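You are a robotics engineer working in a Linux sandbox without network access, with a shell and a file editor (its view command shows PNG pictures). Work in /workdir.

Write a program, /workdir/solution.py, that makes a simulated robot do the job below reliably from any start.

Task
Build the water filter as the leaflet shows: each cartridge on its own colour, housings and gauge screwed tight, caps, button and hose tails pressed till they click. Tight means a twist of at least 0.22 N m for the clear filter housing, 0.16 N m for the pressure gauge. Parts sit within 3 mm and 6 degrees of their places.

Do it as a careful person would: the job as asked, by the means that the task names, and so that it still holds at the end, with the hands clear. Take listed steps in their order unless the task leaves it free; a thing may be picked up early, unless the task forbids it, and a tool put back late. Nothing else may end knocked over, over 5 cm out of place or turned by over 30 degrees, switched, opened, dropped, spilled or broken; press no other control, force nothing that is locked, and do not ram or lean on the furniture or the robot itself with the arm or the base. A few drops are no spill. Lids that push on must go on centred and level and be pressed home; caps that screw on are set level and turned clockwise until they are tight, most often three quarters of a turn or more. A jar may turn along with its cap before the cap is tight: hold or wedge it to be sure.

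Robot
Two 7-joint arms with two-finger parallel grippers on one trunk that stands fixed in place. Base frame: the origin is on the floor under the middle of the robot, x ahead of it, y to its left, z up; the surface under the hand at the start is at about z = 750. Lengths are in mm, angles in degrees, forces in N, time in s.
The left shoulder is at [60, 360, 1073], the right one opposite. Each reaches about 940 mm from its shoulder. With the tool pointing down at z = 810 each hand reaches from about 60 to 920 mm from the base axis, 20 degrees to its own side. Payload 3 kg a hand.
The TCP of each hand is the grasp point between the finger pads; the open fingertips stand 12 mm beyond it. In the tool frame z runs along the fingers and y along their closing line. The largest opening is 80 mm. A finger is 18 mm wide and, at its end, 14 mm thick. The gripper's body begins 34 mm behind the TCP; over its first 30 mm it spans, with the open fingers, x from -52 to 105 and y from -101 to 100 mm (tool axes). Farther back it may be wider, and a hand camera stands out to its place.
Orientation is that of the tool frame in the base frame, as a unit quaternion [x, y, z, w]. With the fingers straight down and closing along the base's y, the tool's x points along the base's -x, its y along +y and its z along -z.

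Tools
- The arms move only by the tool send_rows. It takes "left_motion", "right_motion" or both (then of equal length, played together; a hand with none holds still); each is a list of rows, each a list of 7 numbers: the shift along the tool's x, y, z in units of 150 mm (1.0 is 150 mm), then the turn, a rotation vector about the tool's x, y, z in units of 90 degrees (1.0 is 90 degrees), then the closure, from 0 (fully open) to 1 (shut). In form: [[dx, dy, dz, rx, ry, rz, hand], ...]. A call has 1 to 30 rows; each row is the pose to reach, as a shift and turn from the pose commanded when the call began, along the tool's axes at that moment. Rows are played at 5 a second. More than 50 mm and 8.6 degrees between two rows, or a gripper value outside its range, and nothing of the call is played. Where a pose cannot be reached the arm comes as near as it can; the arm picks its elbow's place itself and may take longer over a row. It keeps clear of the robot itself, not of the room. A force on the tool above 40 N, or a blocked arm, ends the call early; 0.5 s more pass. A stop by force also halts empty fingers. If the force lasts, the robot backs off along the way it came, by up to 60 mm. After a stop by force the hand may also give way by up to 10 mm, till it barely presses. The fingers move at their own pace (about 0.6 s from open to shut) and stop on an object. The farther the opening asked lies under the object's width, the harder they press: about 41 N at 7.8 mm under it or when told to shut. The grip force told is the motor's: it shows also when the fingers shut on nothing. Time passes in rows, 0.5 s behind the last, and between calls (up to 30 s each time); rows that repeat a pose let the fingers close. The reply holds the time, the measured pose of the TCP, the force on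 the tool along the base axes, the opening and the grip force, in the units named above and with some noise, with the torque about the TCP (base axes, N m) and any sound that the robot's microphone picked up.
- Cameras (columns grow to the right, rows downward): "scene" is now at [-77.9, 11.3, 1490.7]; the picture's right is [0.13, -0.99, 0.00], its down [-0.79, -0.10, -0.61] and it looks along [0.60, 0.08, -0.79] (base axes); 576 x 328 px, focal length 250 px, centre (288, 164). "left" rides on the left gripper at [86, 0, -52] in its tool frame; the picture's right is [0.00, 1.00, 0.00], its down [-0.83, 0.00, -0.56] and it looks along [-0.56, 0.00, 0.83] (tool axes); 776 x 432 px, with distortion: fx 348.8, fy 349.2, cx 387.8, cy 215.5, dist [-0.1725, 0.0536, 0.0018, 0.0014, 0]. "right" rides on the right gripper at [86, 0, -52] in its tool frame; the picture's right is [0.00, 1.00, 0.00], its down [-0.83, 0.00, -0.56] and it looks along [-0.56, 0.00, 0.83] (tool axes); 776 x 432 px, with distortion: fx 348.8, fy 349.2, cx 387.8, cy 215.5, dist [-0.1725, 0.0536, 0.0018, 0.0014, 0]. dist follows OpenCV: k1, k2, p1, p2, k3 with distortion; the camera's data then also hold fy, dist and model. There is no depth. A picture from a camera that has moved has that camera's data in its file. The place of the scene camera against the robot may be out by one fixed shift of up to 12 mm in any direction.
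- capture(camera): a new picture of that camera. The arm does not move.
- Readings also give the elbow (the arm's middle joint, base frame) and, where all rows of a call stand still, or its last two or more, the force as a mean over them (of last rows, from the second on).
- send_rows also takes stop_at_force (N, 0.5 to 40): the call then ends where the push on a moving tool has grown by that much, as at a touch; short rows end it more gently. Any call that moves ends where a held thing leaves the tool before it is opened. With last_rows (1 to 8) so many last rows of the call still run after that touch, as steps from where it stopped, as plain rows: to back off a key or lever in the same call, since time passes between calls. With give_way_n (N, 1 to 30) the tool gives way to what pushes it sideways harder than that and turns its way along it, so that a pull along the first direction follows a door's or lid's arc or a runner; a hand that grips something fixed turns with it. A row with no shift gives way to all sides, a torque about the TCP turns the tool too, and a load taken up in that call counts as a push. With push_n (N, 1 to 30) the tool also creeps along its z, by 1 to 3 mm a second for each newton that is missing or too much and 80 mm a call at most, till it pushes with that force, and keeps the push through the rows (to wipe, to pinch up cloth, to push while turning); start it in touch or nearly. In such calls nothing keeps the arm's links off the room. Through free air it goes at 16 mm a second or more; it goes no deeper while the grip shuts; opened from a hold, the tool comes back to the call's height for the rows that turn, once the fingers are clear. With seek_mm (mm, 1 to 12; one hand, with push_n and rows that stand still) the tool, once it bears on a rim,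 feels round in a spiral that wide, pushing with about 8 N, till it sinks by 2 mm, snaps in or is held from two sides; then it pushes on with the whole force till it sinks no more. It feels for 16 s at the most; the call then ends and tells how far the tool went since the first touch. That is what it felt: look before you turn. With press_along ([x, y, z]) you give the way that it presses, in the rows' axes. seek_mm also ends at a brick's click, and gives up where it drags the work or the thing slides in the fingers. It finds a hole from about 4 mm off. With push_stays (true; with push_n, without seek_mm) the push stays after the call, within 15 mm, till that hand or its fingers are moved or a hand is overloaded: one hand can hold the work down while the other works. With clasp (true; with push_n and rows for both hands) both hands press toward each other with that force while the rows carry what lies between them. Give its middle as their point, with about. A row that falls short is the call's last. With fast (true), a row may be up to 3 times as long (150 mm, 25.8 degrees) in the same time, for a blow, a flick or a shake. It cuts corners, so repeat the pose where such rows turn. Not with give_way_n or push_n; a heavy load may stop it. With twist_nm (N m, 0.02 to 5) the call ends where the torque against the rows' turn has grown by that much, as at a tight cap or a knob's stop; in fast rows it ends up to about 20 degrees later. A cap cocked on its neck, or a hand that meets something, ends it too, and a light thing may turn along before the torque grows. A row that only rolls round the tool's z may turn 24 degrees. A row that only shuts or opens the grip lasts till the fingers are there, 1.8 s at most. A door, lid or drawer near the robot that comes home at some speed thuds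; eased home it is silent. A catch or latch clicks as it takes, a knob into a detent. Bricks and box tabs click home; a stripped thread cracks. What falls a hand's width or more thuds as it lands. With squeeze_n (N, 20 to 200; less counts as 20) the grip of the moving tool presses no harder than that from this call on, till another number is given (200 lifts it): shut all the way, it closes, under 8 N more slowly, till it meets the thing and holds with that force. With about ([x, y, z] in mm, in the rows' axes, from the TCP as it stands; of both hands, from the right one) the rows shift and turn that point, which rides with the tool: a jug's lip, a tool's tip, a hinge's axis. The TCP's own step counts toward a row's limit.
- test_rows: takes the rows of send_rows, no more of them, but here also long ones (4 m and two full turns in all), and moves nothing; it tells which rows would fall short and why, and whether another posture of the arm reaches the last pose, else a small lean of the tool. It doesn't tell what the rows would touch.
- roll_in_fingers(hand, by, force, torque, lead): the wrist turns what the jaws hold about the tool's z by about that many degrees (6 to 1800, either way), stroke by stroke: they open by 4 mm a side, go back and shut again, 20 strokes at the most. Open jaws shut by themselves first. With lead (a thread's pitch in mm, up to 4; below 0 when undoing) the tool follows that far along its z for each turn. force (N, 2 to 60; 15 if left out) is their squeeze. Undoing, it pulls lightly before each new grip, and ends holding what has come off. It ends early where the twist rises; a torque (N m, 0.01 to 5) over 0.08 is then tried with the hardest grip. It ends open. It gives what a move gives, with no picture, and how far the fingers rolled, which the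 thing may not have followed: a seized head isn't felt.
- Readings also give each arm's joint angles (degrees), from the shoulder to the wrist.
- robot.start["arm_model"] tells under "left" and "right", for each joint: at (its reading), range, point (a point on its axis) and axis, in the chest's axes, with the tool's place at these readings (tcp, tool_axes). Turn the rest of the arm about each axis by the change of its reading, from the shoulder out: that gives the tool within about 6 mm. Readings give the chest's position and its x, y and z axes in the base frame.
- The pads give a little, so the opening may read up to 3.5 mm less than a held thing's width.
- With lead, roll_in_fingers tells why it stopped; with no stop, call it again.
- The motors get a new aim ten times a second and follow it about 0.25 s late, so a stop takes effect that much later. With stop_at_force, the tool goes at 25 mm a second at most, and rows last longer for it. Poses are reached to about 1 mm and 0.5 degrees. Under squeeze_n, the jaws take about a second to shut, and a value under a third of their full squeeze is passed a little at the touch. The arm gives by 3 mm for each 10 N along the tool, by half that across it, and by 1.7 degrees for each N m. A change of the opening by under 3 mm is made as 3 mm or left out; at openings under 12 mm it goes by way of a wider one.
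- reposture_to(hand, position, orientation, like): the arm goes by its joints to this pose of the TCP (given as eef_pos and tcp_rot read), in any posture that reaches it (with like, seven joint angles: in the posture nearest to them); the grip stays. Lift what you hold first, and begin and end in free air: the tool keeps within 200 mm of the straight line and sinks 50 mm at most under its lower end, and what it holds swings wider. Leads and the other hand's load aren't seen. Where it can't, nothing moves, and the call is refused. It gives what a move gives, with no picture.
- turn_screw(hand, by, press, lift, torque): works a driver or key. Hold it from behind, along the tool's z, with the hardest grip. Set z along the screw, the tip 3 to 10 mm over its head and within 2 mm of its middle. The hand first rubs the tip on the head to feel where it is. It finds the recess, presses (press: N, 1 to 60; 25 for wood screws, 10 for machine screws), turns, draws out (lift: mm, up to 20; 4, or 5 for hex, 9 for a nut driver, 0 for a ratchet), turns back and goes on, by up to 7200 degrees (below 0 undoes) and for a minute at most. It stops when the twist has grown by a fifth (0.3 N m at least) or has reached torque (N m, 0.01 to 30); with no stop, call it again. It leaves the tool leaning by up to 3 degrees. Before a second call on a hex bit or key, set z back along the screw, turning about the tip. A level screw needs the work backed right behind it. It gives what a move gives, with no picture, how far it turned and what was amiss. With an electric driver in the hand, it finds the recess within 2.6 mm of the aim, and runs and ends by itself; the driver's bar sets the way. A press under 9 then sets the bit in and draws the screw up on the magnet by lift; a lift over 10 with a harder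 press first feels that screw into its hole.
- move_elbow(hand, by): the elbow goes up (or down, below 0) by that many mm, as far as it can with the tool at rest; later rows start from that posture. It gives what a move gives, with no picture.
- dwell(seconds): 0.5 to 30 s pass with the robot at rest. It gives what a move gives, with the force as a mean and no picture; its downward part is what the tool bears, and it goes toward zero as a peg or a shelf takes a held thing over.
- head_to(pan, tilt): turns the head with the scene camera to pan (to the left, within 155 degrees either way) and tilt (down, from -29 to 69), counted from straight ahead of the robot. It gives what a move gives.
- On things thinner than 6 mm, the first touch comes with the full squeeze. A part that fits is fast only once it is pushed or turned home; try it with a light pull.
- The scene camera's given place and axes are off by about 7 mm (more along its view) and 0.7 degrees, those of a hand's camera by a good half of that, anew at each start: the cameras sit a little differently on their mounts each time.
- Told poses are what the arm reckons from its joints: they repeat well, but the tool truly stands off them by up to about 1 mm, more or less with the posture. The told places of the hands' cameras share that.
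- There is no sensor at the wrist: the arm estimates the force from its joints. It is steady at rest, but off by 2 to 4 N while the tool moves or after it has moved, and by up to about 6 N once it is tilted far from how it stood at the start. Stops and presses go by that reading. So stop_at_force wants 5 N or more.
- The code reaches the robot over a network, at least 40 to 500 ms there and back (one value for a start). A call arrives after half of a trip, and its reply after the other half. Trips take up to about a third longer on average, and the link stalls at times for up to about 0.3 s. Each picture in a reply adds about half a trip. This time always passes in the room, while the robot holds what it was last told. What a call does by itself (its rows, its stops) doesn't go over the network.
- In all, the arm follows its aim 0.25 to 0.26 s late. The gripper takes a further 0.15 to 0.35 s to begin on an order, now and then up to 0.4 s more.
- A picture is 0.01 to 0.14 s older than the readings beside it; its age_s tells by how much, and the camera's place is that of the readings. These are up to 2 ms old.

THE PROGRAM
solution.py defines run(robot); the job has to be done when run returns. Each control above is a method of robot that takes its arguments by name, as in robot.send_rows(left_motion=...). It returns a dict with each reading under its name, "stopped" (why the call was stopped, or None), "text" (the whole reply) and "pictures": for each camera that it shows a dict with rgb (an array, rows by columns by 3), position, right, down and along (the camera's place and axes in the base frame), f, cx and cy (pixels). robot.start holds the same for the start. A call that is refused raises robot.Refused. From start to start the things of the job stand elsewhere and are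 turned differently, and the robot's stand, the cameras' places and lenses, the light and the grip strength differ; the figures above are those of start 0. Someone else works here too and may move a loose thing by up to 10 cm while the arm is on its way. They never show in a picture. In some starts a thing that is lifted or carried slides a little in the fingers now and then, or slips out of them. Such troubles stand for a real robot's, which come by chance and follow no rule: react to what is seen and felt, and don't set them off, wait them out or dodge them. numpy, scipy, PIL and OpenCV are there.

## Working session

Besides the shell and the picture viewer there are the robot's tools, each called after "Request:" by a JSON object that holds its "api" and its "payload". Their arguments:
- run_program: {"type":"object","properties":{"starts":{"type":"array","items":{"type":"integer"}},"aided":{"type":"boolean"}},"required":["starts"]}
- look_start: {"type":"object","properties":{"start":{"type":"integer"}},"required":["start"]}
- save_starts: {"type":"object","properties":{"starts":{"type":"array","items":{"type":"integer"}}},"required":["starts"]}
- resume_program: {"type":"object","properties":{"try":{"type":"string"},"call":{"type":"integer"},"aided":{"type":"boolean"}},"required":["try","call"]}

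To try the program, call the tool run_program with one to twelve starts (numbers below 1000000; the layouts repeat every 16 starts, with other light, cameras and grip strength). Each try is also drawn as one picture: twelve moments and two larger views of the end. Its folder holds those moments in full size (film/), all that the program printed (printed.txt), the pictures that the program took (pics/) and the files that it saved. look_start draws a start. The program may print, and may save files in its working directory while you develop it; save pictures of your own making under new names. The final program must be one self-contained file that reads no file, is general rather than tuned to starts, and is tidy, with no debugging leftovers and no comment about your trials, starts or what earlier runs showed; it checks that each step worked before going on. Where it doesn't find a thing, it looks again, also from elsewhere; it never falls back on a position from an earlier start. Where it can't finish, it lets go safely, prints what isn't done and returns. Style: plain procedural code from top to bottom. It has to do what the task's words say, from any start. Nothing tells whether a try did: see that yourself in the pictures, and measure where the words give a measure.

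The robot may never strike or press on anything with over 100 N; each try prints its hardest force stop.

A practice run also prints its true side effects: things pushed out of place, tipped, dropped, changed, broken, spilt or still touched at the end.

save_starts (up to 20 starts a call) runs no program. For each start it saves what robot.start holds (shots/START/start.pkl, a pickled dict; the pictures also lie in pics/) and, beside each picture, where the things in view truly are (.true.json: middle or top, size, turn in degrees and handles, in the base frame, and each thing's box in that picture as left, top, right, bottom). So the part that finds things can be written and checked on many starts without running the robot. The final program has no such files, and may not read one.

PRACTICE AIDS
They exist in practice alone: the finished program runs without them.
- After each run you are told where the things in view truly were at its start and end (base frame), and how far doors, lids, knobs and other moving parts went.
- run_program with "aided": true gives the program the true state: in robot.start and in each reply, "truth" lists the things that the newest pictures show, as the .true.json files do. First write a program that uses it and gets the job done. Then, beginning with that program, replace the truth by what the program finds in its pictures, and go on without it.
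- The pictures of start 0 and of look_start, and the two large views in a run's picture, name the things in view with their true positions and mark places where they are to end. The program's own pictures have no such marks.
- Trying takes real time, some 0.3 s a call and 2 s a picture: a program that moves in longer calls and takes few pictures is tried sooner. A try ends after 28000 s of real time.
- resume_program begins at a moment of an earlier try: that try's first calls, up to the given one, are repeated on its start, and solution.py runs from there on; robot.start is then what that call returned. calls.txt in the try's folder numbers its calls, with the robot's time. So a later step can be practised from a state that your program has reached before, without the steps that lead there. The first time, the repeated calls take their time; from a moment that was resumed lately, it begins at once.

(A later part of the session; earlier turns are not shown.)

```bash
cd /workdir && sleep 60; tail -4 v/dry.txt; cat src/a_head.py src/b_kin.py src/c_move.py src/dev.py
```

```text
5 button:Le0 tail:Rs13 J tail:Ro54* tail:Rs6 gauge:Le6 stroke135 ring:Re8 J ring:Re9 ring:Le12 J white:Le2 black:Le0 orange:Re6 J cap:Re0 cap:Le3 J cap:Ro46* J cap:Re0 housing:Ls15 J stroke135 housing:Ls20 J stroke135 housing:Rs19 stroke135 {'rows': 2575, 'calls': 244} cpu 68
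8 button:Le1 tail:Rs34 J white:Le2* tail:Ls6 black:Le1* gauge:Le9 stroke135 ring:Re8 J ring:Re7 ring:Re11 white:Le1 J black:Le0 orange:Le8 cap:Re1 J cap:Re10 cap:Lo45* J cap:Le2 housing:Ls10 stroke135 housing:Ls10 J stroke135 housing:Rs13 stroke135 {'rows': 2559, 'calls': 248} cpu 68
9 white:Re5* button:Re4 housing:Le1* tail:Ls9 orange:Re5* tail:Rs21 gauge:Le6 stroke135 ring:Re8 J ring:Re7 ring:Re10 white:Re0 black:Le1 J orange:Re1 J cap:Re0 cap:Re0 cap:Ro43* cap:Re1 housing:Le4 J stroke135 housing:Ls17 stroke135 housing:Ls24 J stroke135 {'rows': 2545, 'calls': 247} cpu 69
10 button:Le3 tail:Ls12 tail:Rs23 gauge:Re6 stroke135 ring:Re8 ring:Re7 ring:Re7 white:Ls8 J black:Le1 orange:Le0 cap:Le0 cap:Re1 J cap:Ro42* cap:Re0 housing:Rs29 stroke135 housing:Ls9 stroke135 housing:Ls10 stroke135 {'rows': 2386, 'calls': 230} cpu 65
import cv2
import numpy as np
from scipy.spatial import cKDTree
from scipy.spatial.transform import Rotation

HANDS = ("left", "right")
OTHER = {"left": "right", "right": "left"}
SIDE = {"left": 1.0, "right": -1.0}
UP = np.array([0.0, 0.0, 1.0])
DOWN = np.diag([-1.0, 1.0, -1.0])           # fingers down, camera towards the robot

S = {}                                      # the robot, its last readings and all that is known of the bench


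class Trouble(Exception):
    """A step did not go as planned."""


# ---------------------------------------------------------------- geometry

def unit(v):
    v = np.asarray(v, float)
    return v / np.maximum(np.linalg.norm(v, axis=-1, keepdims=True), 1e-9)


def turn(axis, degrees):
    return Rotation.from_rotvec(unit(axis) * np.radians(degrees)).as_matrix()


def rotvec(matrix):
    return Rotation.from_matrix(matrix).as_rotvec(degrees=True)


def from_rotvec(degrees):
    return Rotation.from_rotvec(np.array(degrees, float), degrees=True).as_matrix()


def angle_of(matrix):
    return np.linalg.norm(rotvec(matrix), axis=-1)


def angle_between(a, b):
    return float(np.degrees(np.arccos(np.clip(unit(a) @ unit(b), -1, 1))))


def heading(degrees):
    a = np.radians(degrees)
    return np.stack([np.cos(a), np.sin(a), np.zeros_like(a)], -1)


def frame(z, x):
    """The axes with this z, and with x as near to the given one as can be."""
    z = unit(z)
    y = unit(np.cross(z, x))
    return np.stack([np.cross(y, z), y, z], -1)


def tool_down(yaw, lean=0.0):
    """The tool pointing down, turned by yaw; lean tips the camera's view towards straight down."""
    return turn(UP, yaw) @ turn([0, 1, 0], lean) @ DOWN


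def swing(a, b):
    """The shortest turn that takes direction a to direction b."""
    axis = np.cross(a, b)
    return turn(axis, angle_between(a, b)) if np.linalg.norm(axis) > 1e-7 else np.eye(3)


# ---------------------------------------------------------------- arm kinematics

def forward(hand, q):
    """For joint angles (n, 7): the TCPs, the tool axes, and a point on each joint and its axis."""
    model = S["arms"][hand]
    q = np.radians(np.atleast_2d(q) - model["at"])
    rot, shift = np.tile(np.eye(3), (len(q), 1, 1)), np.tile(S["chest"], (len(q), 1))
    points, axes = [], []
    for j in range(7):
        point, axis = model["point"][j], model["axis"][j]
        points.append(rot @ point + shift)
        axes.append(rot @ axis)
        k = np.array([[0, -axis[2], axis[1]], [axis[2], 0, -axis[0]], [-axis[1], axis[0], 0]])
        rot = rot @ (np.eye(3) + np.sin(q[:, j, None, None]) * k + (1 - np.cos(q[:, j, None, None])) * (k @ k))
        shift = points[-1] - rot @ point
    return rot @ model["tcp"] + shift, rot @ model["tool_axes"].T, np.stack(points, 1), np.stack(axes, 1)


def inverse(hand, p, rot, q, rounds=32):
    """Joint angles for the poses (n), starting at q, and how awkward each posture is (infinite: out of reach)."""
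    low, high = S["arms"][hand]["range"].T
    p, rot = np.reshape(p, (-1, 3)), np.reshape(rot, (-1, 3, 3))
    q = np.array(np.broadcast_to(q, (len(p), 7)), float)
    for step in range(rounds + 1):
        tcp, tool, points, axes = forward(hand, q)
        miss = np.hstack([(p - tcp) / 300, Rotation.from_matrix(rot @ tool.transpose(0, 2, 1)).as_rotvec()])
        if step == rounds:
            break
        jac = np.concatenate([np.cross(axes, tcp[:, None] - points) / 300, axes], 2)
        solver = jac @ np.linalg.inv(jac.transpose(0, 2, 1) @ jac + 4e-4 * np.eye(6))
        drift = np.zeros_like(q)
        if step < rounds - 6:
            drift = 0.25 * (np.exp((low - q) / 18) - np.exp((q - high) / 18))
            drift[:, 2] -= 0.12 * np.radians(q[:, 2])
        miss = miss - np.einsum("nji,nj->ni", jac, drift)
        change = np.degrees(drift + np.einsum("nji,ni->nj", solver, miss))
        change /= np.maximum(1, np.abs(change).max(1, keepdims=True) / 15)
        q = np.clip(q + change, low + 1, high - 1)
    room = np.minimum(q - low, high - q)
    room[:, 3] = np.minimum(room[:, 3], q[:, 3] - 32)
    awkward = ((np.maximum(30 - room, 0) / 8) ** 2).sum(1) + (q[:, 2] / 15) ** 2
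    return q, np.where((np.linalg.norm(miss, axis=1) < 0.004) & (room.min(1) > 4), awkward, np.inf)


def postures(hand, p, rot):
    """The easiest elbow-up posture for each pose, and how awkward it is."""
    p, rot = np.reshape(p, (-1, 3)), np.reshape(rot, (-1, 3, 3))
    low, high = S["arms"][hand]["range"][6]
    bearing = np.degrees(np.arctan2(p[:, 1] - 360 * SIDE[hand], p[:, 0] - 60))
    seed = np.tile([0.0, 5, 0, 120, 0, 60, 0], (len(p), 1))
    seed[:, 0] = -SIDE[hand] * bearing
    _, tool, _, _ = forward(hand, seed)
    rest = Rotation.from_matrix(tool.transpose(0, 2, 1) @ rot).as_quat()
    roll = SIDE[hand] * -np.degrees(2 * np.arctan2(rest[:, 2], rest[:, 3]))
    seed[:, 6] = np.clip((roll - (low + high) / 2 + 180) % 360 - 180 + (low + high) / 2, low + 5, high - 5)
    return inverse(hand, p, rot, seed)


# ---------------------------------------------------------------- moving

def call(name, **arguments):
    try:
        reply = getattr(S["robot"], name)(**arguments)
    except S["robot"].Refused as refusal:
        raise Trouble(f"{name} was refused: {refusal}")
    if "left_eef_pos" in reply:
        S["reading"] = reply
    heard = " ".join(text for text in reply["text"].splitlines() if text.startswith("heard"))
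    S["clicked"] |= "snap" in heard or "click" in heard
    trace_call(name, arguments, reply)  #DEV
    return reply


def reading(hand, what):
    return np.array(S["reading"][f"{hand}_{what}"], float)


def tool_pose(hand):
    return reading(hand, "eef_pos"), Rotation.from_quat(reading(hand, "tcp_rot")).as_matrix()


def aimed_pose(hand):
    """The pose that rows count from: between the last one asked for and the measured one."""
    p, rot = tool_pose(hand)
    aim = S["aim"].get(hand)
    if aim is None or np.linalg.norm(aim[0] - p) > 3 or angle_of(aim[1] @ rot.T) > 1.5:
        return p, rot
    return p + 0.6 * (aim[0] - p), from_rotvec(0.6 * rotvec(aim[1] @ rot.T)) @ rot


def arrived(hand, p, rot):
    here = tool_pose(hand)
    return np.linalg.norm(here[0] - p) < 4 and angle_of(here[1] @ rot.T) < 3


def send_rows(hand, steps, **options):
    """Play steps of a shift (mm) and a turn (degrees) along the tool's axes, and an opening (mm)."""
    rows = [[*(float(v) / 150 for v in shift), *(float(v) / 90 for v in spin), float(np.clip(1 - gap / 80, 0, 1))]
            for shift, spin, gap in steps]
    S["aim"][hand], S["gap"][hand], S["busy"] = None, steps[-1][2], hand
    reply = call("send_rows", **{hand + "_motion": rows}, **options)
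    if held(hand) and S["gap"][hand] == 0 and reading(hand, "opening") < held(hand)["width"] - 3:
        held(hand)["width"] = reading(hand, "opening")
        raise Trouble(f"the {held(hand)['kind']} has slipped")
    return reply


def send(hand, poses, **options):
    """Play these poses (base frame). Tells whether the call was stopped."""
    for first in range(0, len(poses), 30):
        (p0, rot0), some = aimed_pose(hand), poses[first:first + 30]
        if send_rows(hand, [(rot0.T @ (p - p0), rotvec(rot0.T @ rot), S["gap"][hand]) for p, rot in some], **options)["stopped"]:
            return True
        S["aim"][hand] = None if "push_n" in options else some[-1]
        if first + 30 < len(poses) and not arrived(hand, *some[-1]):
            return True
    return False


def line(start, end, step=40.0):
    """Poses along the straight way from start to end."""
    (p0, rot0), (p1, rot1) = start, end
    w = rotvec(rot1 @ rot0.T)
    n = int(max(np.linalg.norm(p1 - p0) / step, np.linalg.norm(w) / 7)) + 1
    return [(p0 + (p1 - p0) * i / n, from_rotvec(w * i / n) @ rot0) for i in range(1, n + 1)]


def move(hand, p, rot, step=30.0):
    """Go straight to a pose through free air."""
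    if send(hand, line(aimed_pose(hand), (p, rot), step) + [(p, rot)]):
        raise Trouble(f"the {hand} hand was stopped on its way")


def feel_to(hand, p, rot, step=5.0):
    """Come into line with a pose and go to it along the fingers, ending at a touch. Tells how far short it fell."""
    for _ in range(2):
        start = aimed_pose(hand)
        far = (p - start[0]) @ rot[:, 2]
        above, near = (p - rot[:, 2] * far, rot), (p - rot[:, 2] * min(far, 4), rot)
        stopped = send(hand, line(start, above, 5) + line(above, near, step) + line(near, (p, rot), 1.5), stop_at_force=7)
        short = float((p - tool_pose(hand)[0]) @ rot[:, 2])
        if not stopped or short < 1.5 or reading(hand, "force") @ rot[:, 2] < -5:
            break
    return short


def pull_free(hand, poses):
    """Play poses that lead away from the work, and come back if something heavy hangs on the hand."""
    start, before = aimed_pose(hand), reading(hand, "force")[2]
    if send(hand, poses, stop_at_force=7) and reading(hand, "force")[2] > min(before, 0) - 6:
        send(hand, line(aimed_pose(hand), poses[-1], 5))
    if reading(hand, "force")[2] < min(before, 0) - 6:
        send(hand, line(aimed_pose(hand), start, 3))
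        return False
    return True


def back_off(hand, far):
    p, rot = aimed_pose(hand)
    move(hand, p - rot[:, 2] * far, rot, step=20)


def grip(hand, gap, squeeze=200):
    """Open or shut the fingers, and tell the opening."""
    S["gap"][hand] = gap
    for _ in range(2):
        if not send(hand, [aimed_pose(hand)], squeeze_n=squeeze):
            break
    return float(reading(hand, "opening"))


def go_by_joints(hand, p, rot):
    quaternion, like = Rotation.from_matrix(rot).as_quat(), postures(hand, p, rot)[0][0]
    S["aim"][hand], S["busy"] = None, hand
    if call("reposture_to", hand=hand, position=p.tolist(), orientation=quaternion.tolist(), like=like.tolist())["stopped"]:
        raise Trouble(f"the {hand} arm was stopped on its way")


def begin(robot):
    start = robot.start
    S.update(robot=robot, reading=start, aim={}, gap={hand: 80.0 for hand in HANDS}, busy=HANDS[0], clicked=False, spot=None,
             step=None, failures=0, failed=[], lost=set(), things=[], leaflet=[], fixtures=[], shelf=740.0,
             fix={}, mount={}, gain={}, chest=np.array(start["chest position"], float),
             arms={hand: {k: np.array(v) for k, v in start["arm_model"][hand].items()} for hand in HANDS})
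    for hand in HANDS:
        S["arms"][hand]["axis"] = unit(S["arms"][hand]["axis"])
        picture, (p, rot) = start["pictures"][hand], tool_pose(hand)
        S["mount"][hand] = (rot.T @ (np.array(picture["position"]) - p),
                            rot.T @ np.array([picture[k] for k in ("right", "down", "along")]).T)

# ---- development helpers (not in the final file)
import time, pickle, os, traceback
DEV = dict(n=0, log=None, pics=[], t0=time.time(), truth=[], cpu=0)
def say(*a):
    if DEV["log"] is None: DEV["log"] = open("log.txt", "w")
    print(*[np.round(x, 1).tolist() if isinstance(x, np.ndarray) else round(float(x), 2) if isinstance(x, float) else x for x in a], file=DEV["log"], flush=True)
def trace_call(name, arguments, r):
    DEV["n"] += 1
    if name == "capture":
        h = arguments["camera"]; DEV["truth"] = r.get("truth") or []
        pic = dict(r["pictures"][h]); pic["rgb"] = cv2.imencode(".png", pic["rgb"], [cv2.IMWRITE_PNG_COMPRESSION, 1])[1]
        os.makedirs("cap", exist_ok=True)
        pickle.dump(dict(n=DEV["n"], cam=h, pic=pic, truth=r.get("truth"), r={k: v for k, v in S["reading"].items() if k not in ("pictures", "text", "truth", "arm_model")},
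                         S={k: S.get(k) for k in ("things", "base", "fix", "gain", "mount", "leaflet", "fixtures", "gap", "arms", "chest", "step", "lost", "failed")}), open(f"cap/{DEV['n']}.pkl", "wb"))
        say(f"#{DEV['n']} capture {h}"); return
    extra = [l for l in r["text"].split("\n") if not l.startswith(("left_", "right_", "clock", "chest", "head", "right joints", "left joints", "stops so far", "stopped in row"))]
    hs = [h for h in HANDS if arguments.get("hand") == h or h + "_motion" in arguments]
    opt = {k: v for k, v in arguments.items() if k not in ("left_motion", "right_motion", "hand", "position", "orientation", "like")}
    s = f"#{DEV['n']} {name[:3]} t={r.get('clock')} rt={time.time()-DEV['t0']:.0f} " + " ".join(f"{k[:5]}={v}" for k, v in opt.items())
    for h in hs:
        if h + "_eef_pos" in r: s += f" {h[0].upper()}{len(arguments.get(h+'_motion',''))} {r[h+'_eef_pos']} F{r[h+'_force']} T{r[h+'_ft_torque'][2]} o{r[h+'_opening']} q3={r[h+'_joint angles'][2]:.0f} q7={r[h+'_joint angles'][6]:.0f}"
    say(s.replace(", ", " "), "STOP " + r["stopped"].replace("the commanded pose", "cp").replace("the force on the tool", "F").replace(" (the readings are from after the stop)", "").replace("stopped in ", "")[:110] if r["stopped"] else "", *extra)
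TRUE_NAMES = {"base": "filter base", "ring": "sealing ring", "white": "white sed", "black": "black carbon", "orange": "orange resin", "tail": "hose tail", "button": "button", "gauge": "gauge", "cap": "end cap", "housing": "housing"}
def true_error(thing):
    c = [t for t in DEV["truth"] if TRUE_NAMES.get(thing["kind"], "?") in t["name"]]
    if not c: return ""
    m = thing["p"] + thing["rot"][:, 2] * {"base": 33, "gauge": 14.5, "cap": 7, "button": 8.5}.get(thing["kind"], height_of(thing["kind"]) / 2)
    t = min(c, key=lambda t: np.linalg.norm(m - t["centre"]))
    return f"ERR{(m - t['centre']).round(1).tolist()} tilt {tilt_of(thing):.0f}/{t.get('tilt')}".replace(", ", " ")
def note_fit(thing, before, tries):
    say("  fit", thing["kind"], thing["on"] or "", f"{thing['score']:.2f}/{thing['evidence']:.0f}", "moved", thing["p"] - before[0], f"{angle_between(thing['rot'][:,2], before[1][:,2]):.1f}d",
        *([f"{t['evidence']:.0f}" for t in tries] if len(tries) > 1 else []), true_error(thing))
def note_stock():
    say("STOCK", "; ".join(f"{t['kind']}{middle(t).round().astype(int).tolist()}t{tilt_of(t):.0f}s{t.get('score',0):.2f}".replace(", ", " ") for t in S["things"] if not t["on"] and t["kind"] != "pin"),
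        "MISSING", {k: n - len(things_of(k)) for k, n in WANTED.items() if n != len(things_of(k))})
def note_height(part):
    say("  height", part["kind"], foot_height(part), "aside", part["p"] - seat_line()[0] - seat_line()[1] * foot_height(part), "clicked", S["clicked"])
def note_plan(plan):
    kind, place = S["step"]
    say(f"PLAN #{DEV['n']} t={S['reading']['clock']} {kind}>{place}:", plan["hand"], plan["use"], plan["part"]["kind"], middle(plan["part"]).round(), f"tilt {tilt_of(plan['part']):.0f} cost {plan['cost']:.0f}", "mount" if plan["mount"] else "STAGE")
def note_trouble(error):
    say(f"TROUBLE #{DEV['n']}", error)
_run = run
ONLY = {}
HANG = ()
_let_go = let_go
def let_go(hand):
    if DEV.get("hang") and held(hand)["kind"] == "ring" and S["step"][0] == "ring" and seat_taken():
        DEV["hang"] += 1; p, rot = aimed_pose(hand)
        move(hand, p + UP * 2.5, rot); move(hand, p + UP * 2.5 + rot @ heading(DEV["hang"] * 100.0) * (3.0 + DEV["hang"] % 3), rot); say("HANG")
    _let_go(hand)
def run(robot):
    cv2.setNumThreads(1)
    pickle.dump({k: v for k, v in robot.start.items() if k not in ("text", "pictures")}, open("start.pkl", "wb"))
    k = int(os.getcwd().split("start")[-1].split("_")[0]) if "start" in os.getcwd() else -1
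    DEV["hang"] = int(k in HANG)
    if k in ONLY: STEPS[:] = [s for s in STEPS if any(s[0] == w or (w == "cart" and s[0] in COLOURS) for w in ONLY[k].split())]
    try: _run(robot)
    except Exception: say("CRASH", traceback.format_exc()); print("CRASH")
    if "room" in S: pickle.dump({k: S[k] for k in ("room", "floor")}, open("maps.pkl", "wb"))
    say("END", S["reading"]["clock"], "cpu", time.process_time())
ENDS = ()
_grasps = grasps
def grasps(part):
    for way in _grasps(part):
        k = int(os.getcwd().split("start")[-1].split("_")[0]) if "start" in os.getcwd() else -1
        if k in ENDS and part["kind"] in STUBBY and way["width"] == height_of(part["kind"]) and not part.get("tested"): way["cost"] -= 60
        yield way
_set_down = set_down
def set_down(hand, for_both=False):
    held(hand)["tested"] = True; _set_down(hand, for_both)
```

```bash
cd /workdir && cat src/g_find.py src/i_look.py
```

```text
# ---------------------------------------------------------------- finding things

WANTED = {"base": 1, "ring": 3, "cap": 3, "orange": 1, "black": 1, "housing": 3, "white": 1,
          "tail": 2, "button": 1, "gauge": 1, "pin": 3}
CELL = 3.0
LEVELS = np.array([761.0, 771.0, 783.0, 840.0, 897.0])
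# The ways a thing can rest: the tilt of its axis and the number of headings to try.
RESTS = {"base": [(0, 72)], "ring": [(0, 1)], "pin": [(0, 1)], "cap": [(0, 1), (90, 6)], "button": [(0, 1), (90, 6)],
         "tail": [(100, 18), (0, 1)], "gauge": [(0, 1), (57, 12), (90, 12), (180, 1)], "housing": [(90, 60), (0, 1)],
         **{colour: [(0, 1), (90, 36)] for colour in COLOURS}}


def cells(low, high):
    """A grid over the bench between two corners."""
    return np.stack(np.meshgrid(np.arange(low[0], high[0], CELL), np.arange(low[1], high[1], CELL), indexing="ij"), -1)


def at_level(xy, z):
    return np.concatenate([xy, np.full(np.shape(xy)[:-1] + (1,), z)], -1)


def covered(view, level):
    """Where the picture shows the fingers or a known thing, the base's slab aside if it is under this level."""
    mask = np.zeros(view["rgb"].shape[:2], np.uint8)
    tubes, boxes = ([solid for solid in some if solid[0] != "blue" or level < MAT_Z + SLAB] for some in screens(view, located()))
    shapes = [p + np.stack(np.meshgrid(*np.linspace(low, high, 5).T), -1).reshape(-1, 3) @ rot.T
              for _, p, rot, low, high in boxes]
    for _, foot, axis, _, outer, length in tubes:
        rim = foot + outer * heading(np.arange(0, 360, 30)) @ frame(axis, [0.6, 0.7, 0.1]).T
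        shapes.append(np.concatenate([rim, rim + axis * length]))
    for points in shapes:
        px = project(view, points)
        if in_picture(view, px, -60).any():
            cv2.fillConvexPoly(mask, cv2.convexHull(px[in_picture(view, px, -200)].astype(np.int32)), 1)
    return mask


def votes(views, xy, colour, level):
    """For each cell, how well the pictures agree that this colour is there at this height."""
    total, count = np.zeros((2,) + xy.shape[:2], np.float32)
    for view in views:
        px = project(view, at_level(xy, level))
        seen = in_picture(view, px) & (sample(covered(view, level), px) == 0)
        tints = tints_at(view, px[seen])
        total[seen] += likeness(tints, TINTS[colour]) + (likeness(tints, TINTS["olive"]) if colour == "clear" else 0)
        count[seen] += 1
    return total / np.maximum(count, min(len(views), 2))


def resting(kind, xy, tilt, bearing, floor=MAT_Z):
    thing = new_thing(kind, np.zeros(3), turn(UP, bearing) @ turn([0, 1, 0], tilt))
    thing["p"] += np.r_[xy - middle(thing)[:2], floor + 7 * (kind == "ring") - lowest(thing)]
    return thing


def stencils(thing):
    """The thing's colours as seen from above, each with its level, as kernels: above 0 inside, below 0 round about."""
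    lying_housing = thing["kind"] == "housing" and thing["rot"][2, 2] < 0.5
    tubes, boxes = solids([thing], lying_housing)
    half = int((165 if boxes else height_of(thing["kind"]) / 2 + 40) / CELL) * CELL
    grid = cells((-half, -half), (half + 1, half + 1))
    met, far = cast(np.array([0.1, 0.1, 2e4]), at_level(grid, MAT_Z).reshape(-1, 3), tubes, boxes)
    met, top = met.reshape(len(grid), -1), 2e4 - far.reshape(len(grid), -1)
    colours = np.array([solid[0] for solid in tubes + boxes] + ["none"])[met]
    for colour in set(colours.ravel()) - {"none", "steel", "hole"}:
        inside = (colours == colour).astype(np.uint8)
        grown = [cv2.dilate(inside, cv2.getStructuringElement(cv2.MORPH_ELLIPSE, (k, k))) for k in (3, 9)]
        band, z = grown[1] - grown[0], np.median(top[inside > 0]) - (22 if lying_housing else 7)
        if inside.sum() > 4:
            yield colour, LEVELS[np.abs(LEVELS - z).argmin()], inside / inside.sum() - band / band.sum()


def guesses(views, xy, kind, floor):
    """Spot by spot, the likeliest first: the poses from which to fit a thing of this kind."""
    maps, poses, scores = {}, [], []
    for tilt, number in RESTS[kind]:
        kernels = list(stencils(resting(kind, np.zeros(2), tilt, 0)))
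        maps.update({(colour, level): votes(views, xy, colour, level + floor - MAT_Z)
                     for colour, level, _ in kernels if (colour, level) not in maps})
        for bearing in np.arange(number) * 360 / number:
            size = len(kernels[0][2])
            spin = cv2.getRotationMatrix2D((size // 2, size // 2), bearing, 1)
            shares = [cv2.filter2D(maps[colour, level], -1, cv2.warpAffine(kernel, spin, (size, size)))
                      for colour, level, kernel in kernels]
            scores.append((np.mean(shares, 0) + np.min(shares, 0)) / 2)
            poses.append((tilt, bearing))
    scores = np.array(scores)
    best = scores.max(0)
    for _, p, rot, low, high in S["leaflet"]:
        local = (at_level(xy, MAT_Z) - p) @ rot
        best[(local[..., 2] < high[2] + 15) & (local[..., 1] > low[1] + 20) & (local[..., 1] < high[1] - 20)] = -1
    while best.max() > 0.06:
        apart = np.linalg.norm(xy - xy.reshape(-1, 2)[best.argmax()], axis=-1)
        local, spots, starts = scores[:, apart < 10], xy[apart < 10], []
        for tilt, number in RESTS[kind]:
            own = [k for k, pose in enumerate(poses) if pose[0] == tilt]
            first, ways = int(local[own].max(1).argmax()), 2 if number > 12 else 6
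            starts += [resting(kind, spots[local[k].argmax()], *poses[k], floor)
                       for k in {own[(first + number * i // ways) % number] for i in range(ways)} if local[k].max() > 0.4 * local.max()]
        yield starts
        best[apart < 18] = -1


def best_views(thing, views):
    """The nearest pictures that have the thing in them."""
    seen = [view for view in views if in_picture(view, project(view, middle(thing)), 12)
            and np.linalg.norm(view["eye"] - middle(thing)) < 650]
    return sorted(seen, key=lambda view: np.linalg.norm(view["eye"] - middle(thing)))[:4]


def inside(thing, point):
    local = (point - middle(thing)) @ thing["rot"]
    if thing["kind"] == "base":
        return abs(local[0]) < HALF_X and abs(local[1]) < HALF_Y and local[2] < -4
    return np.hypot(*local[:2]) < radius_of(thing["kind"]) and abs(local[2]) < height_of(thing["kind"]) / 2 + 2


def over_base(point):
    return (np.abs((point - S["base"]["p"]) @ S["base"]["rot"])[:2] < (HALF_X + 10, HALF_Y + 10)).all()


def supported(thing, floor):
    """Whether a thing could rest like this. One that shows clearly may lie on something or dip over the bench's edge."""
    if floor > MAT_Z:
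        return over_base(middle(thing)) and TABLE_Z < lowest(thing) < floor + 20
    clear = thing["score"] > 0.45
    return TABLE_Z - 5 - clear * height_of(thing["kind"]) / 8 < lowest(thing) < MAT_Z + (16 if clear or thing["kind"] == "ring" else 6)


def overlaps(thing, things):
    return any(inside(other, middle(thing)) or inside(thing, middle(other)) for other in things if other["kind"] != "pin")


def shortfall(kind):
    return max(WANTED[kind] - len(things_of(kind)), 0)


def look_alikes(kind):
    """From afar a tail and the button can be taken for one another, as long as neither is mounted."""
    return ("tail", "button") if kind in ("tail", "button") and not riders(S["base"]) else ()


def candidates(views, xy, kind, floor):
    """Things of this kind, fitted at the likeliest spots and, where a fit nearly holds, close beside it."""
    spread, wanted, tried = (10, 10, 3, 1, 1, 5) if kind == "base" else (8, 8, 5, 15, 15, 15), max(shortfall(kind), 1), []
    fitted = lambda starts: [fit(thing, best_views(thing, views), spread, reaches=(9, 7, 5, 3, 2))
                             for thing in starts if len(best_views(thing, views)) > 1]
    for _, starts in zip(range(3 * wanted + 5), guesses(views, xy, kind, floor)):
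        tried += fitted(starts)
    near_misses = sorted((thing for thing in tried if 0.12 < thing["score"] < 0.42), key=lambda thing: -thing["score"])
    for thing in near_misses[:wanted + 1]:
        tried += fitted([new_thing(kind, thing["p"] + 10 * way, thing["rot"]) for way in heading(bearing_of(thing) + np.arange(0, 360, 90))])
    return tried


def find(views, xy, kind, floor=MAT_Z, doubted=()):
    """Note the missing things of this kind that these pictures show over this grid, the clearest first.
    Look-alikes vie for every spot, however many of each that makes."""
    kinds, taken = (look_alikes(kind) or (kind,)) if shortfall(kind) else (), []
    tried = [thing for one in kinds for thing in candidates(views, xy, one, floor)] + [thing for thing in doubted if thing["kind"] in kinds]
    S["tried"] = tried  #DEV
    for thing in sorted(tried, key=lambda thing: -thing["evidence"]):
        shows = thing["evidence"] > 3 and thing["score"] > (0.33 if thing["evidence"] < 12 else 0.29)
        if shows and (shortfall(kind) or look_alikes(kind)) and supported(thing, floor) and not overlaps(thing, located()):
            taken.append(thing)
            S["things"].append(thing)
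    return taken


def find_leaflet(points):
    """The leaflet on its stand, as the leaning plane on which most of the raised features lie."""
    points, best, dice = points[points[:, 2] > 815], [], np.random.default_rng(0)
    for _ in range(300 * (len(points) > 30)):
        a, b, c = dice.choice(points, 3)
        normal = unit(np.cross(b - a, c - a))
        on = points[np.abs((points - a) @ normal) < 4]
        best = on if len(on) > len(best) and 0.3 < abs(normal[2]) < 0.7 else best
    if len(best) > 25:
        centre = best.mean(0)
        normal = np.linalg.svd(best - centre, full_matrices=False)[2][2]
        axes = frame(normal * np.sign(normal[2]), UP)
        left, right = np.percentile((best - centre) @ axes[:, 1], [2, 98])
        foot, across = (TABLE_Z - centre[2]) / axes[2, 0], (left + right) / 2
        S["leaflet"] = [("leaflet", centre, axes, [foot, across - 250, -5], [foot + 310, across + 250, 8])]


# ---------------------------------------------------------------- looking

# The views over the bench, for the left hand and mirrored for the right: spot looked at, yaw, lean and distance.
OVERVIEW = [(640, 130, 30, 10, 400), (680, 430, 10, 12, 400), (420, 490, 0, 24, 390), (400, 250, 80, 12, 380),
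            (500, 110, -20, 20, 360), (450, 40, -60, 0, 400), (540, 360, -100, 24, 370), (350, 540, -50, 20, 380)]
BENCH = cells((235, -620), (1000, 720))
YAWS = np.arange(0, 360, 15)
STUBBY = ("button", "cap")
FAINT = ("tail", "housing", "white")        # shiny, clear or shaded, so that less of their outline shows


def missing():
    """The kinds of part of which fewer are known than the leaflet lists."""
    return [kind for kind in WANTED if kind != "pin" and shortfall(kind)]


def look(hand):
    follow()
    return make_view(call("capture", camera=hand)["pictures"][hand], hand)


def viewpoint(hand, spot, yaw, lean, far):
    """The tool's pose from which its camera has this spot in the middle of the picture."""
    rot, (place, axes) = tool_down(yaw, lean), S["mount"][hand]
    return spot - rot @ (place + axes[:, 2] * far), rot


def overview(shift=0.0):
    views = []
    for hand in HANDS:
        park(OTHER[hand])
        S["gap"][hand], side = 80.0, SIDE[hand]
        for x, y, yaw, lean, far in OVERVIEW:
            pose = viewpoint(hand, np.array([x, y * side, MAT_Z]), (yaw + shift) * side, lean, far)
            if postures(hand, *pose)[1][0] < np.inf:
                travel(hand, *pose)
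                views.append(look(hand))
    return views


def refit(thing, views, spread, axes=np.eye(3), starts=(), least=0.32, reaches=(8, 5, 3, 2, 2)):
    """Fit a known thing anew, also from other starting poses. If the pictures don't bear it out, it stays as it was."""
    before, tries = (thing["p"], thing["rot"]), []
    for p, rot in (before, *starts):
        thing.update(p=p, rot=rot)
        tries.append(dict(fit(thing, views, spread, axes, reaches)))
    rivals = [one for one in tries if one["evidence"] > tries[0]["evidence"] + 2 and one["score"] > max(0.9 * tries[0]["score"], 0.2)]
    thing.update(max(rivals, key=lambda one: one["evidence"], default=tries[0]))
    note_fit(thing, before, tries)  #DEV
    if thing["score"] < least * (0.55 if thing["kind"] in FAINT else 1):
        thing["p"], thing["rot"] = before
        return False
    return True


def other_rests(part):
    """From afar, a button or a cap looks much the same standing and lying: the poses in which it might rest at its spot."""
    floor = min((TABLE_Z, MAT_Z, MAT_Z + SLAB), key=lambda z: abs(z - lowest(part)))
    rests = [resting(part["kind"], middle(part)[:2], *rest, floor) for rest in [(0, 0)] + [(90, bearing) for bearing in YAWS[:12:2]]]
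    return [(rest["p"], rest["rot"]) for rest in rests if part["kind"] in STUBBY]


def reversed_pose(part):
    """The part's pose if it lay the other way round."""
    length = 99.0 if part["kind"] in COLOURS else height_of(part["kind"])
    return part["p"] + part["rot"][:, 2] * length, part["rot"] * (1, -1, -1)


def mind_hole(part, views):
    """Only the hole tells the two ends of a button or a cap apart: see at which end it is."""
    vote, axis = 0.0, part["rot"][:, 2]
    for view in views if part["kind"] in STUBBY else ():
        end = np.sign((view["eye"] - middle(part)) @ axis)
        face = middle(part) + end * axis * height_of(part["kind"]) / 2
        far, facing = np.linalg.norm(view["eye"] - face), abs(unit(view["eye"] - face) @ axis)
        circles = face + np.multiply.outer((0.5, 2.2, 6.8), heading(YAWS) @ part["rot"].T)
        px = project(view, circles)
        if facing > max(0.25, far / 1000) and in_picture(view, px).all():
            if (cast(view["eye"], circles[1], *others(part, view))[1] > far - 5).all():
                light = sample(view["smooth"], px).sum(-1)
                vote -= end * facing / far * (0.72 - np.percentile(light[:2], 25) / (np.median(light[2]) + 1))
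    if vote < 0:
        part["p"], part["rot"] = reversed_pose(part)


def mind_pin(part, views):
    """Only the pin tells the two ends of the white cartridge apart: see, over all looks so far, at which end it stands out."""
    vote = part.get("pin", 0.0)
    for view, end in [(view, end) for view in views for end in (-1, 1)]:
        axis = part["rot"][:, 2] * end
        face = part["p"] + (part["rot"][:, 2] + axis) * 49.5
        far, sight_line = np.linalg.norm(view["eye"] - face), unit(view["eye"] - face)
        points = face + np.linspace(3, 6.5, 8)[:, None, None] * axis + np.multiply.outer((-8.5, 0, 8.5), unit(np.cross(axis, sight_line)))
        px = project(view, points)
        if -0.2 < sight_line @ axis < 0.5 and in_picture(view, px).all():
            if (cast(view["eye"], points[3], *others(part, view))[1] > far - 10).all():
                rgb = sample(view["smooth"], px)
                contrast = np.linalg.norm(rgb[:, ::2] - rgb[:, 1:2], axis=-1).min(1) / (np.linalg.norm(rgb[:, 1], axis=-1) + 20)
                vote += end * (min(np.percentile(contrast, 35), 0.3) - 0.14)
    if vote < 0:
        part["p"], part["rot"] = reversed_pose(part)
    part["pin"] = abs(vote)


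def settle(part, views):
    """See which way round a part is. If it seems nearly upright on the table, the mat or a puck, it stands exactly so."""
    (mind_pin if part["kind"] == "white" and tilt_of(part) > 50 else mind_hole)(part, views)
    floor = min((TABLE_Z, MAT_Z, PUCK_Z)[:2 + (part["kind"] == "ring")], key=lambda z: abs(z - part["p"][2]))
    if part["kind"] in END_GRIP and tilt_of(part) < (18 if part["kind"] == "gauge" else 9):
        displace(part, middle(part), np.zeros(3), swing(part["rot"][:, 2], UP))
        if abs(part["p"][2] - floor) < 3.6:
            part["p"] = np.r_[part["p"][:2], floor]
        fit(part, views, (3, 3, 0.1, 0.05, 0.05, 0.05), reaches=(4, 2, 2))


def take_stock(views, xy):
    """Check the loose things over this grid against the pictures, drop those that are gone, and find what is missing.
    A part that the pictures bear out poorly is kept only if a fresh search finds nothing better."""
    doubted = []
    for thing in list(S["things"]):
        own, place = best_views(thing, views), middle(thing)[:2]
        if thing["on"] is None and len(own) > 1 and (place > xy[0, 0]).all() and (place < xy[-1, -1]).all():
            if refit(thing, own, (3, 3, 2, 1, 1, 2) if thing["kind"] == "base" else (3, 3, 2, 8, 8, 8), least=0.3):
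                settle(thing, own)
                if thing["score"] < 0.45 and thing["kind"] in END_GRIP or look_alikes(thing["kind"]):
                    doubted.append(thing)
                    forget(thing)
            elif thing["kind"] != "pin":
                forget(thing)
    if not things_of("base") and not find(views, xy, "base"):
        S["things"] += doubted
        return
    S["base"] = things_of("base")[0]
    follow()
    for kind in WANTED:
        for thing in find(views, xy, kind, doubted=doubted):
            settle(thing, best_views(thing, views))
    for kind in [kind for kind in END_GRIP if kind in S["lost"]]:
        if shortfall(kind) and kind == S["step"][0] and not seat_taken():
            find_on_seat(views)
        find(views, cells(S["base"]["p"][:2] - 160, S["base"]["p"][:2] + 160), kind, MAT_Z + SLAB)
    S["things"] += [thing for thing in doubted if not overlaps(thing, [other for other in S["things"] if not other["on"]])]
    S["things"] = [thing for kind, number in WANTED.items() for thing in things_of(kind)[:number]]
    note_stock()  #DEV


def cell_of(points):
    """The indices of the bench's cells under these points."""
    cell = np.clip(np.round((points[..., :2] - BENCH[0, 0]) / CELL).astype(int), 0, np.subtract(BENCH.shape[:2], 1))
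    return cell[..., 0], cell[..., 1]


def map_bench(views):
    """Note how much bare mat or table is round each cell, the pucks under the rings, and the large things at the back."""
    bare = [(votes(views, BENCH, colour, z) > 0.7).astype(np.uint8) for colour, z in (("mat", MAT_Z), ("wood", TABLE_Z))]
    mat, wood = (cv2.distanceTransform(np.pad(cell, 1), cv2.DIST_L2, 5)[1:-1, 1:-1] * CELL for cell in bare)
    pieces, sizes = cv2.connectedComponentsWithStats(cv2.dilate((mat > CELL).astype(np.uint8), np.ones((9, 9))))[1:3]
    corners = cv2.boxPoints(cv2.minAreaRect(cv2.findNonZero(((pieces == 1 + sizes[1:, 4].argmax()) & (mat > CELL)).astype(np.uint8))))
    board = cv2.dilate(cv2.fillConvexPoly(np.zeros_like(bare[0]), corners.round().astype(np.int32), 1), np.ones((7, 7)))
    S["room"], S["floor"] = np.where(board, mat, wood - 25), np.where(board, MAT_Z, TABLE_Z)
    back, large = BENCH[board > 0][:, 0].max(), cv2.morphologyEx(1 - bare[1], cv2.MORPH_OPEN, np.ones((31, 31))) > 0
    S["shelf"], clutter = back + 100, at_level(BENCH, TABLE_Z + 150)[::5, ::5][(large & (BENCH[..., 0] > back + 70))[::5, ::5]]
    for _, p, rot, low, high in S["leaflet"]:
        across = (clutter - p) @ rot[:, 1]
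        clutter = clutter[(across < low[1] - 60) | (across > high[1] + 60)]
        under = p + filled((low[0] + 40, low[1], 0), (low[0] + 40, high[1], 0), 3) @ rot.T
        across = (under[wood[cell_of(under)] == 0] - p) @ rot[:, 1]
        if len(across) > 100:
            low[1], high[1] = across.min() - 5, across.max() + 5
    S["fixtures"] = [np.concatenate([clutter, clutter - 70 * UP, np.zeros((1, 3))])]
    S["fixtures"] += [np.r_[ring["p"][:2], MAT_Z + 7] + 28 * heading(YAWS) for ring in things_of("ring") if ring["p"][2] > MAT_Z + 6]


def first_survey():
    """Look over the whole bench, and again from other sides while anything is not found."""
    views = overview()
    find_leaflet(calibrate(views))
    for shift in (25, -25, None):
        base = things_of("base") or find(views, BENCH, "base")
        balance(views, base[0]["p"] * (1, 0, 1) + (-40, 50, 0) if base else np.array([500, 50, MAT_Z]))
        take_stock(views, BENCH)
        if not missing() or shift is None:
            break
        views += overview(shift)
    if not things_of("base"):
        raise Trouble("the base is not to be seen")
    map_bench(views)


def look_round(spot):
    """Take stock of all that is near a spot, from three sides."""
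    spot, lots, options = np.r_[spot[:2], MAT_Z], obstacles(), []
    for hand in HANDS:
        p, rot = (np.array(column) for column in zip(*(viewpoint(hand, spot, yaw, 16, 340) for yaw in YAWS)))
        cost = np.minimum(rate(hand, p, rot, finger_boxes(80), lots)[0], BLOCKED)
        for first in range(len(YAWS)):
            for apart in (3, 5):
                three = (first + apart * np.arange(3)) % len(YAWS)
                options.append((cost[three].sum() - apart + 3 * (hand != S["busy"]), hand, three[cost[three] < BLOCKED], p, rot))
    _, hand, chosen, p, rot = min(options, key=lambda option: option[0])
    park(OTHER[hand])
    S["gap"][hand], views = 80.0, []
    for k in chosen:
        travel(hand, p[k], rot[k])
        views.append(look(hand))
    take_stock(views, cells(spot[:2] - 210, spot[:2] + 210))
```

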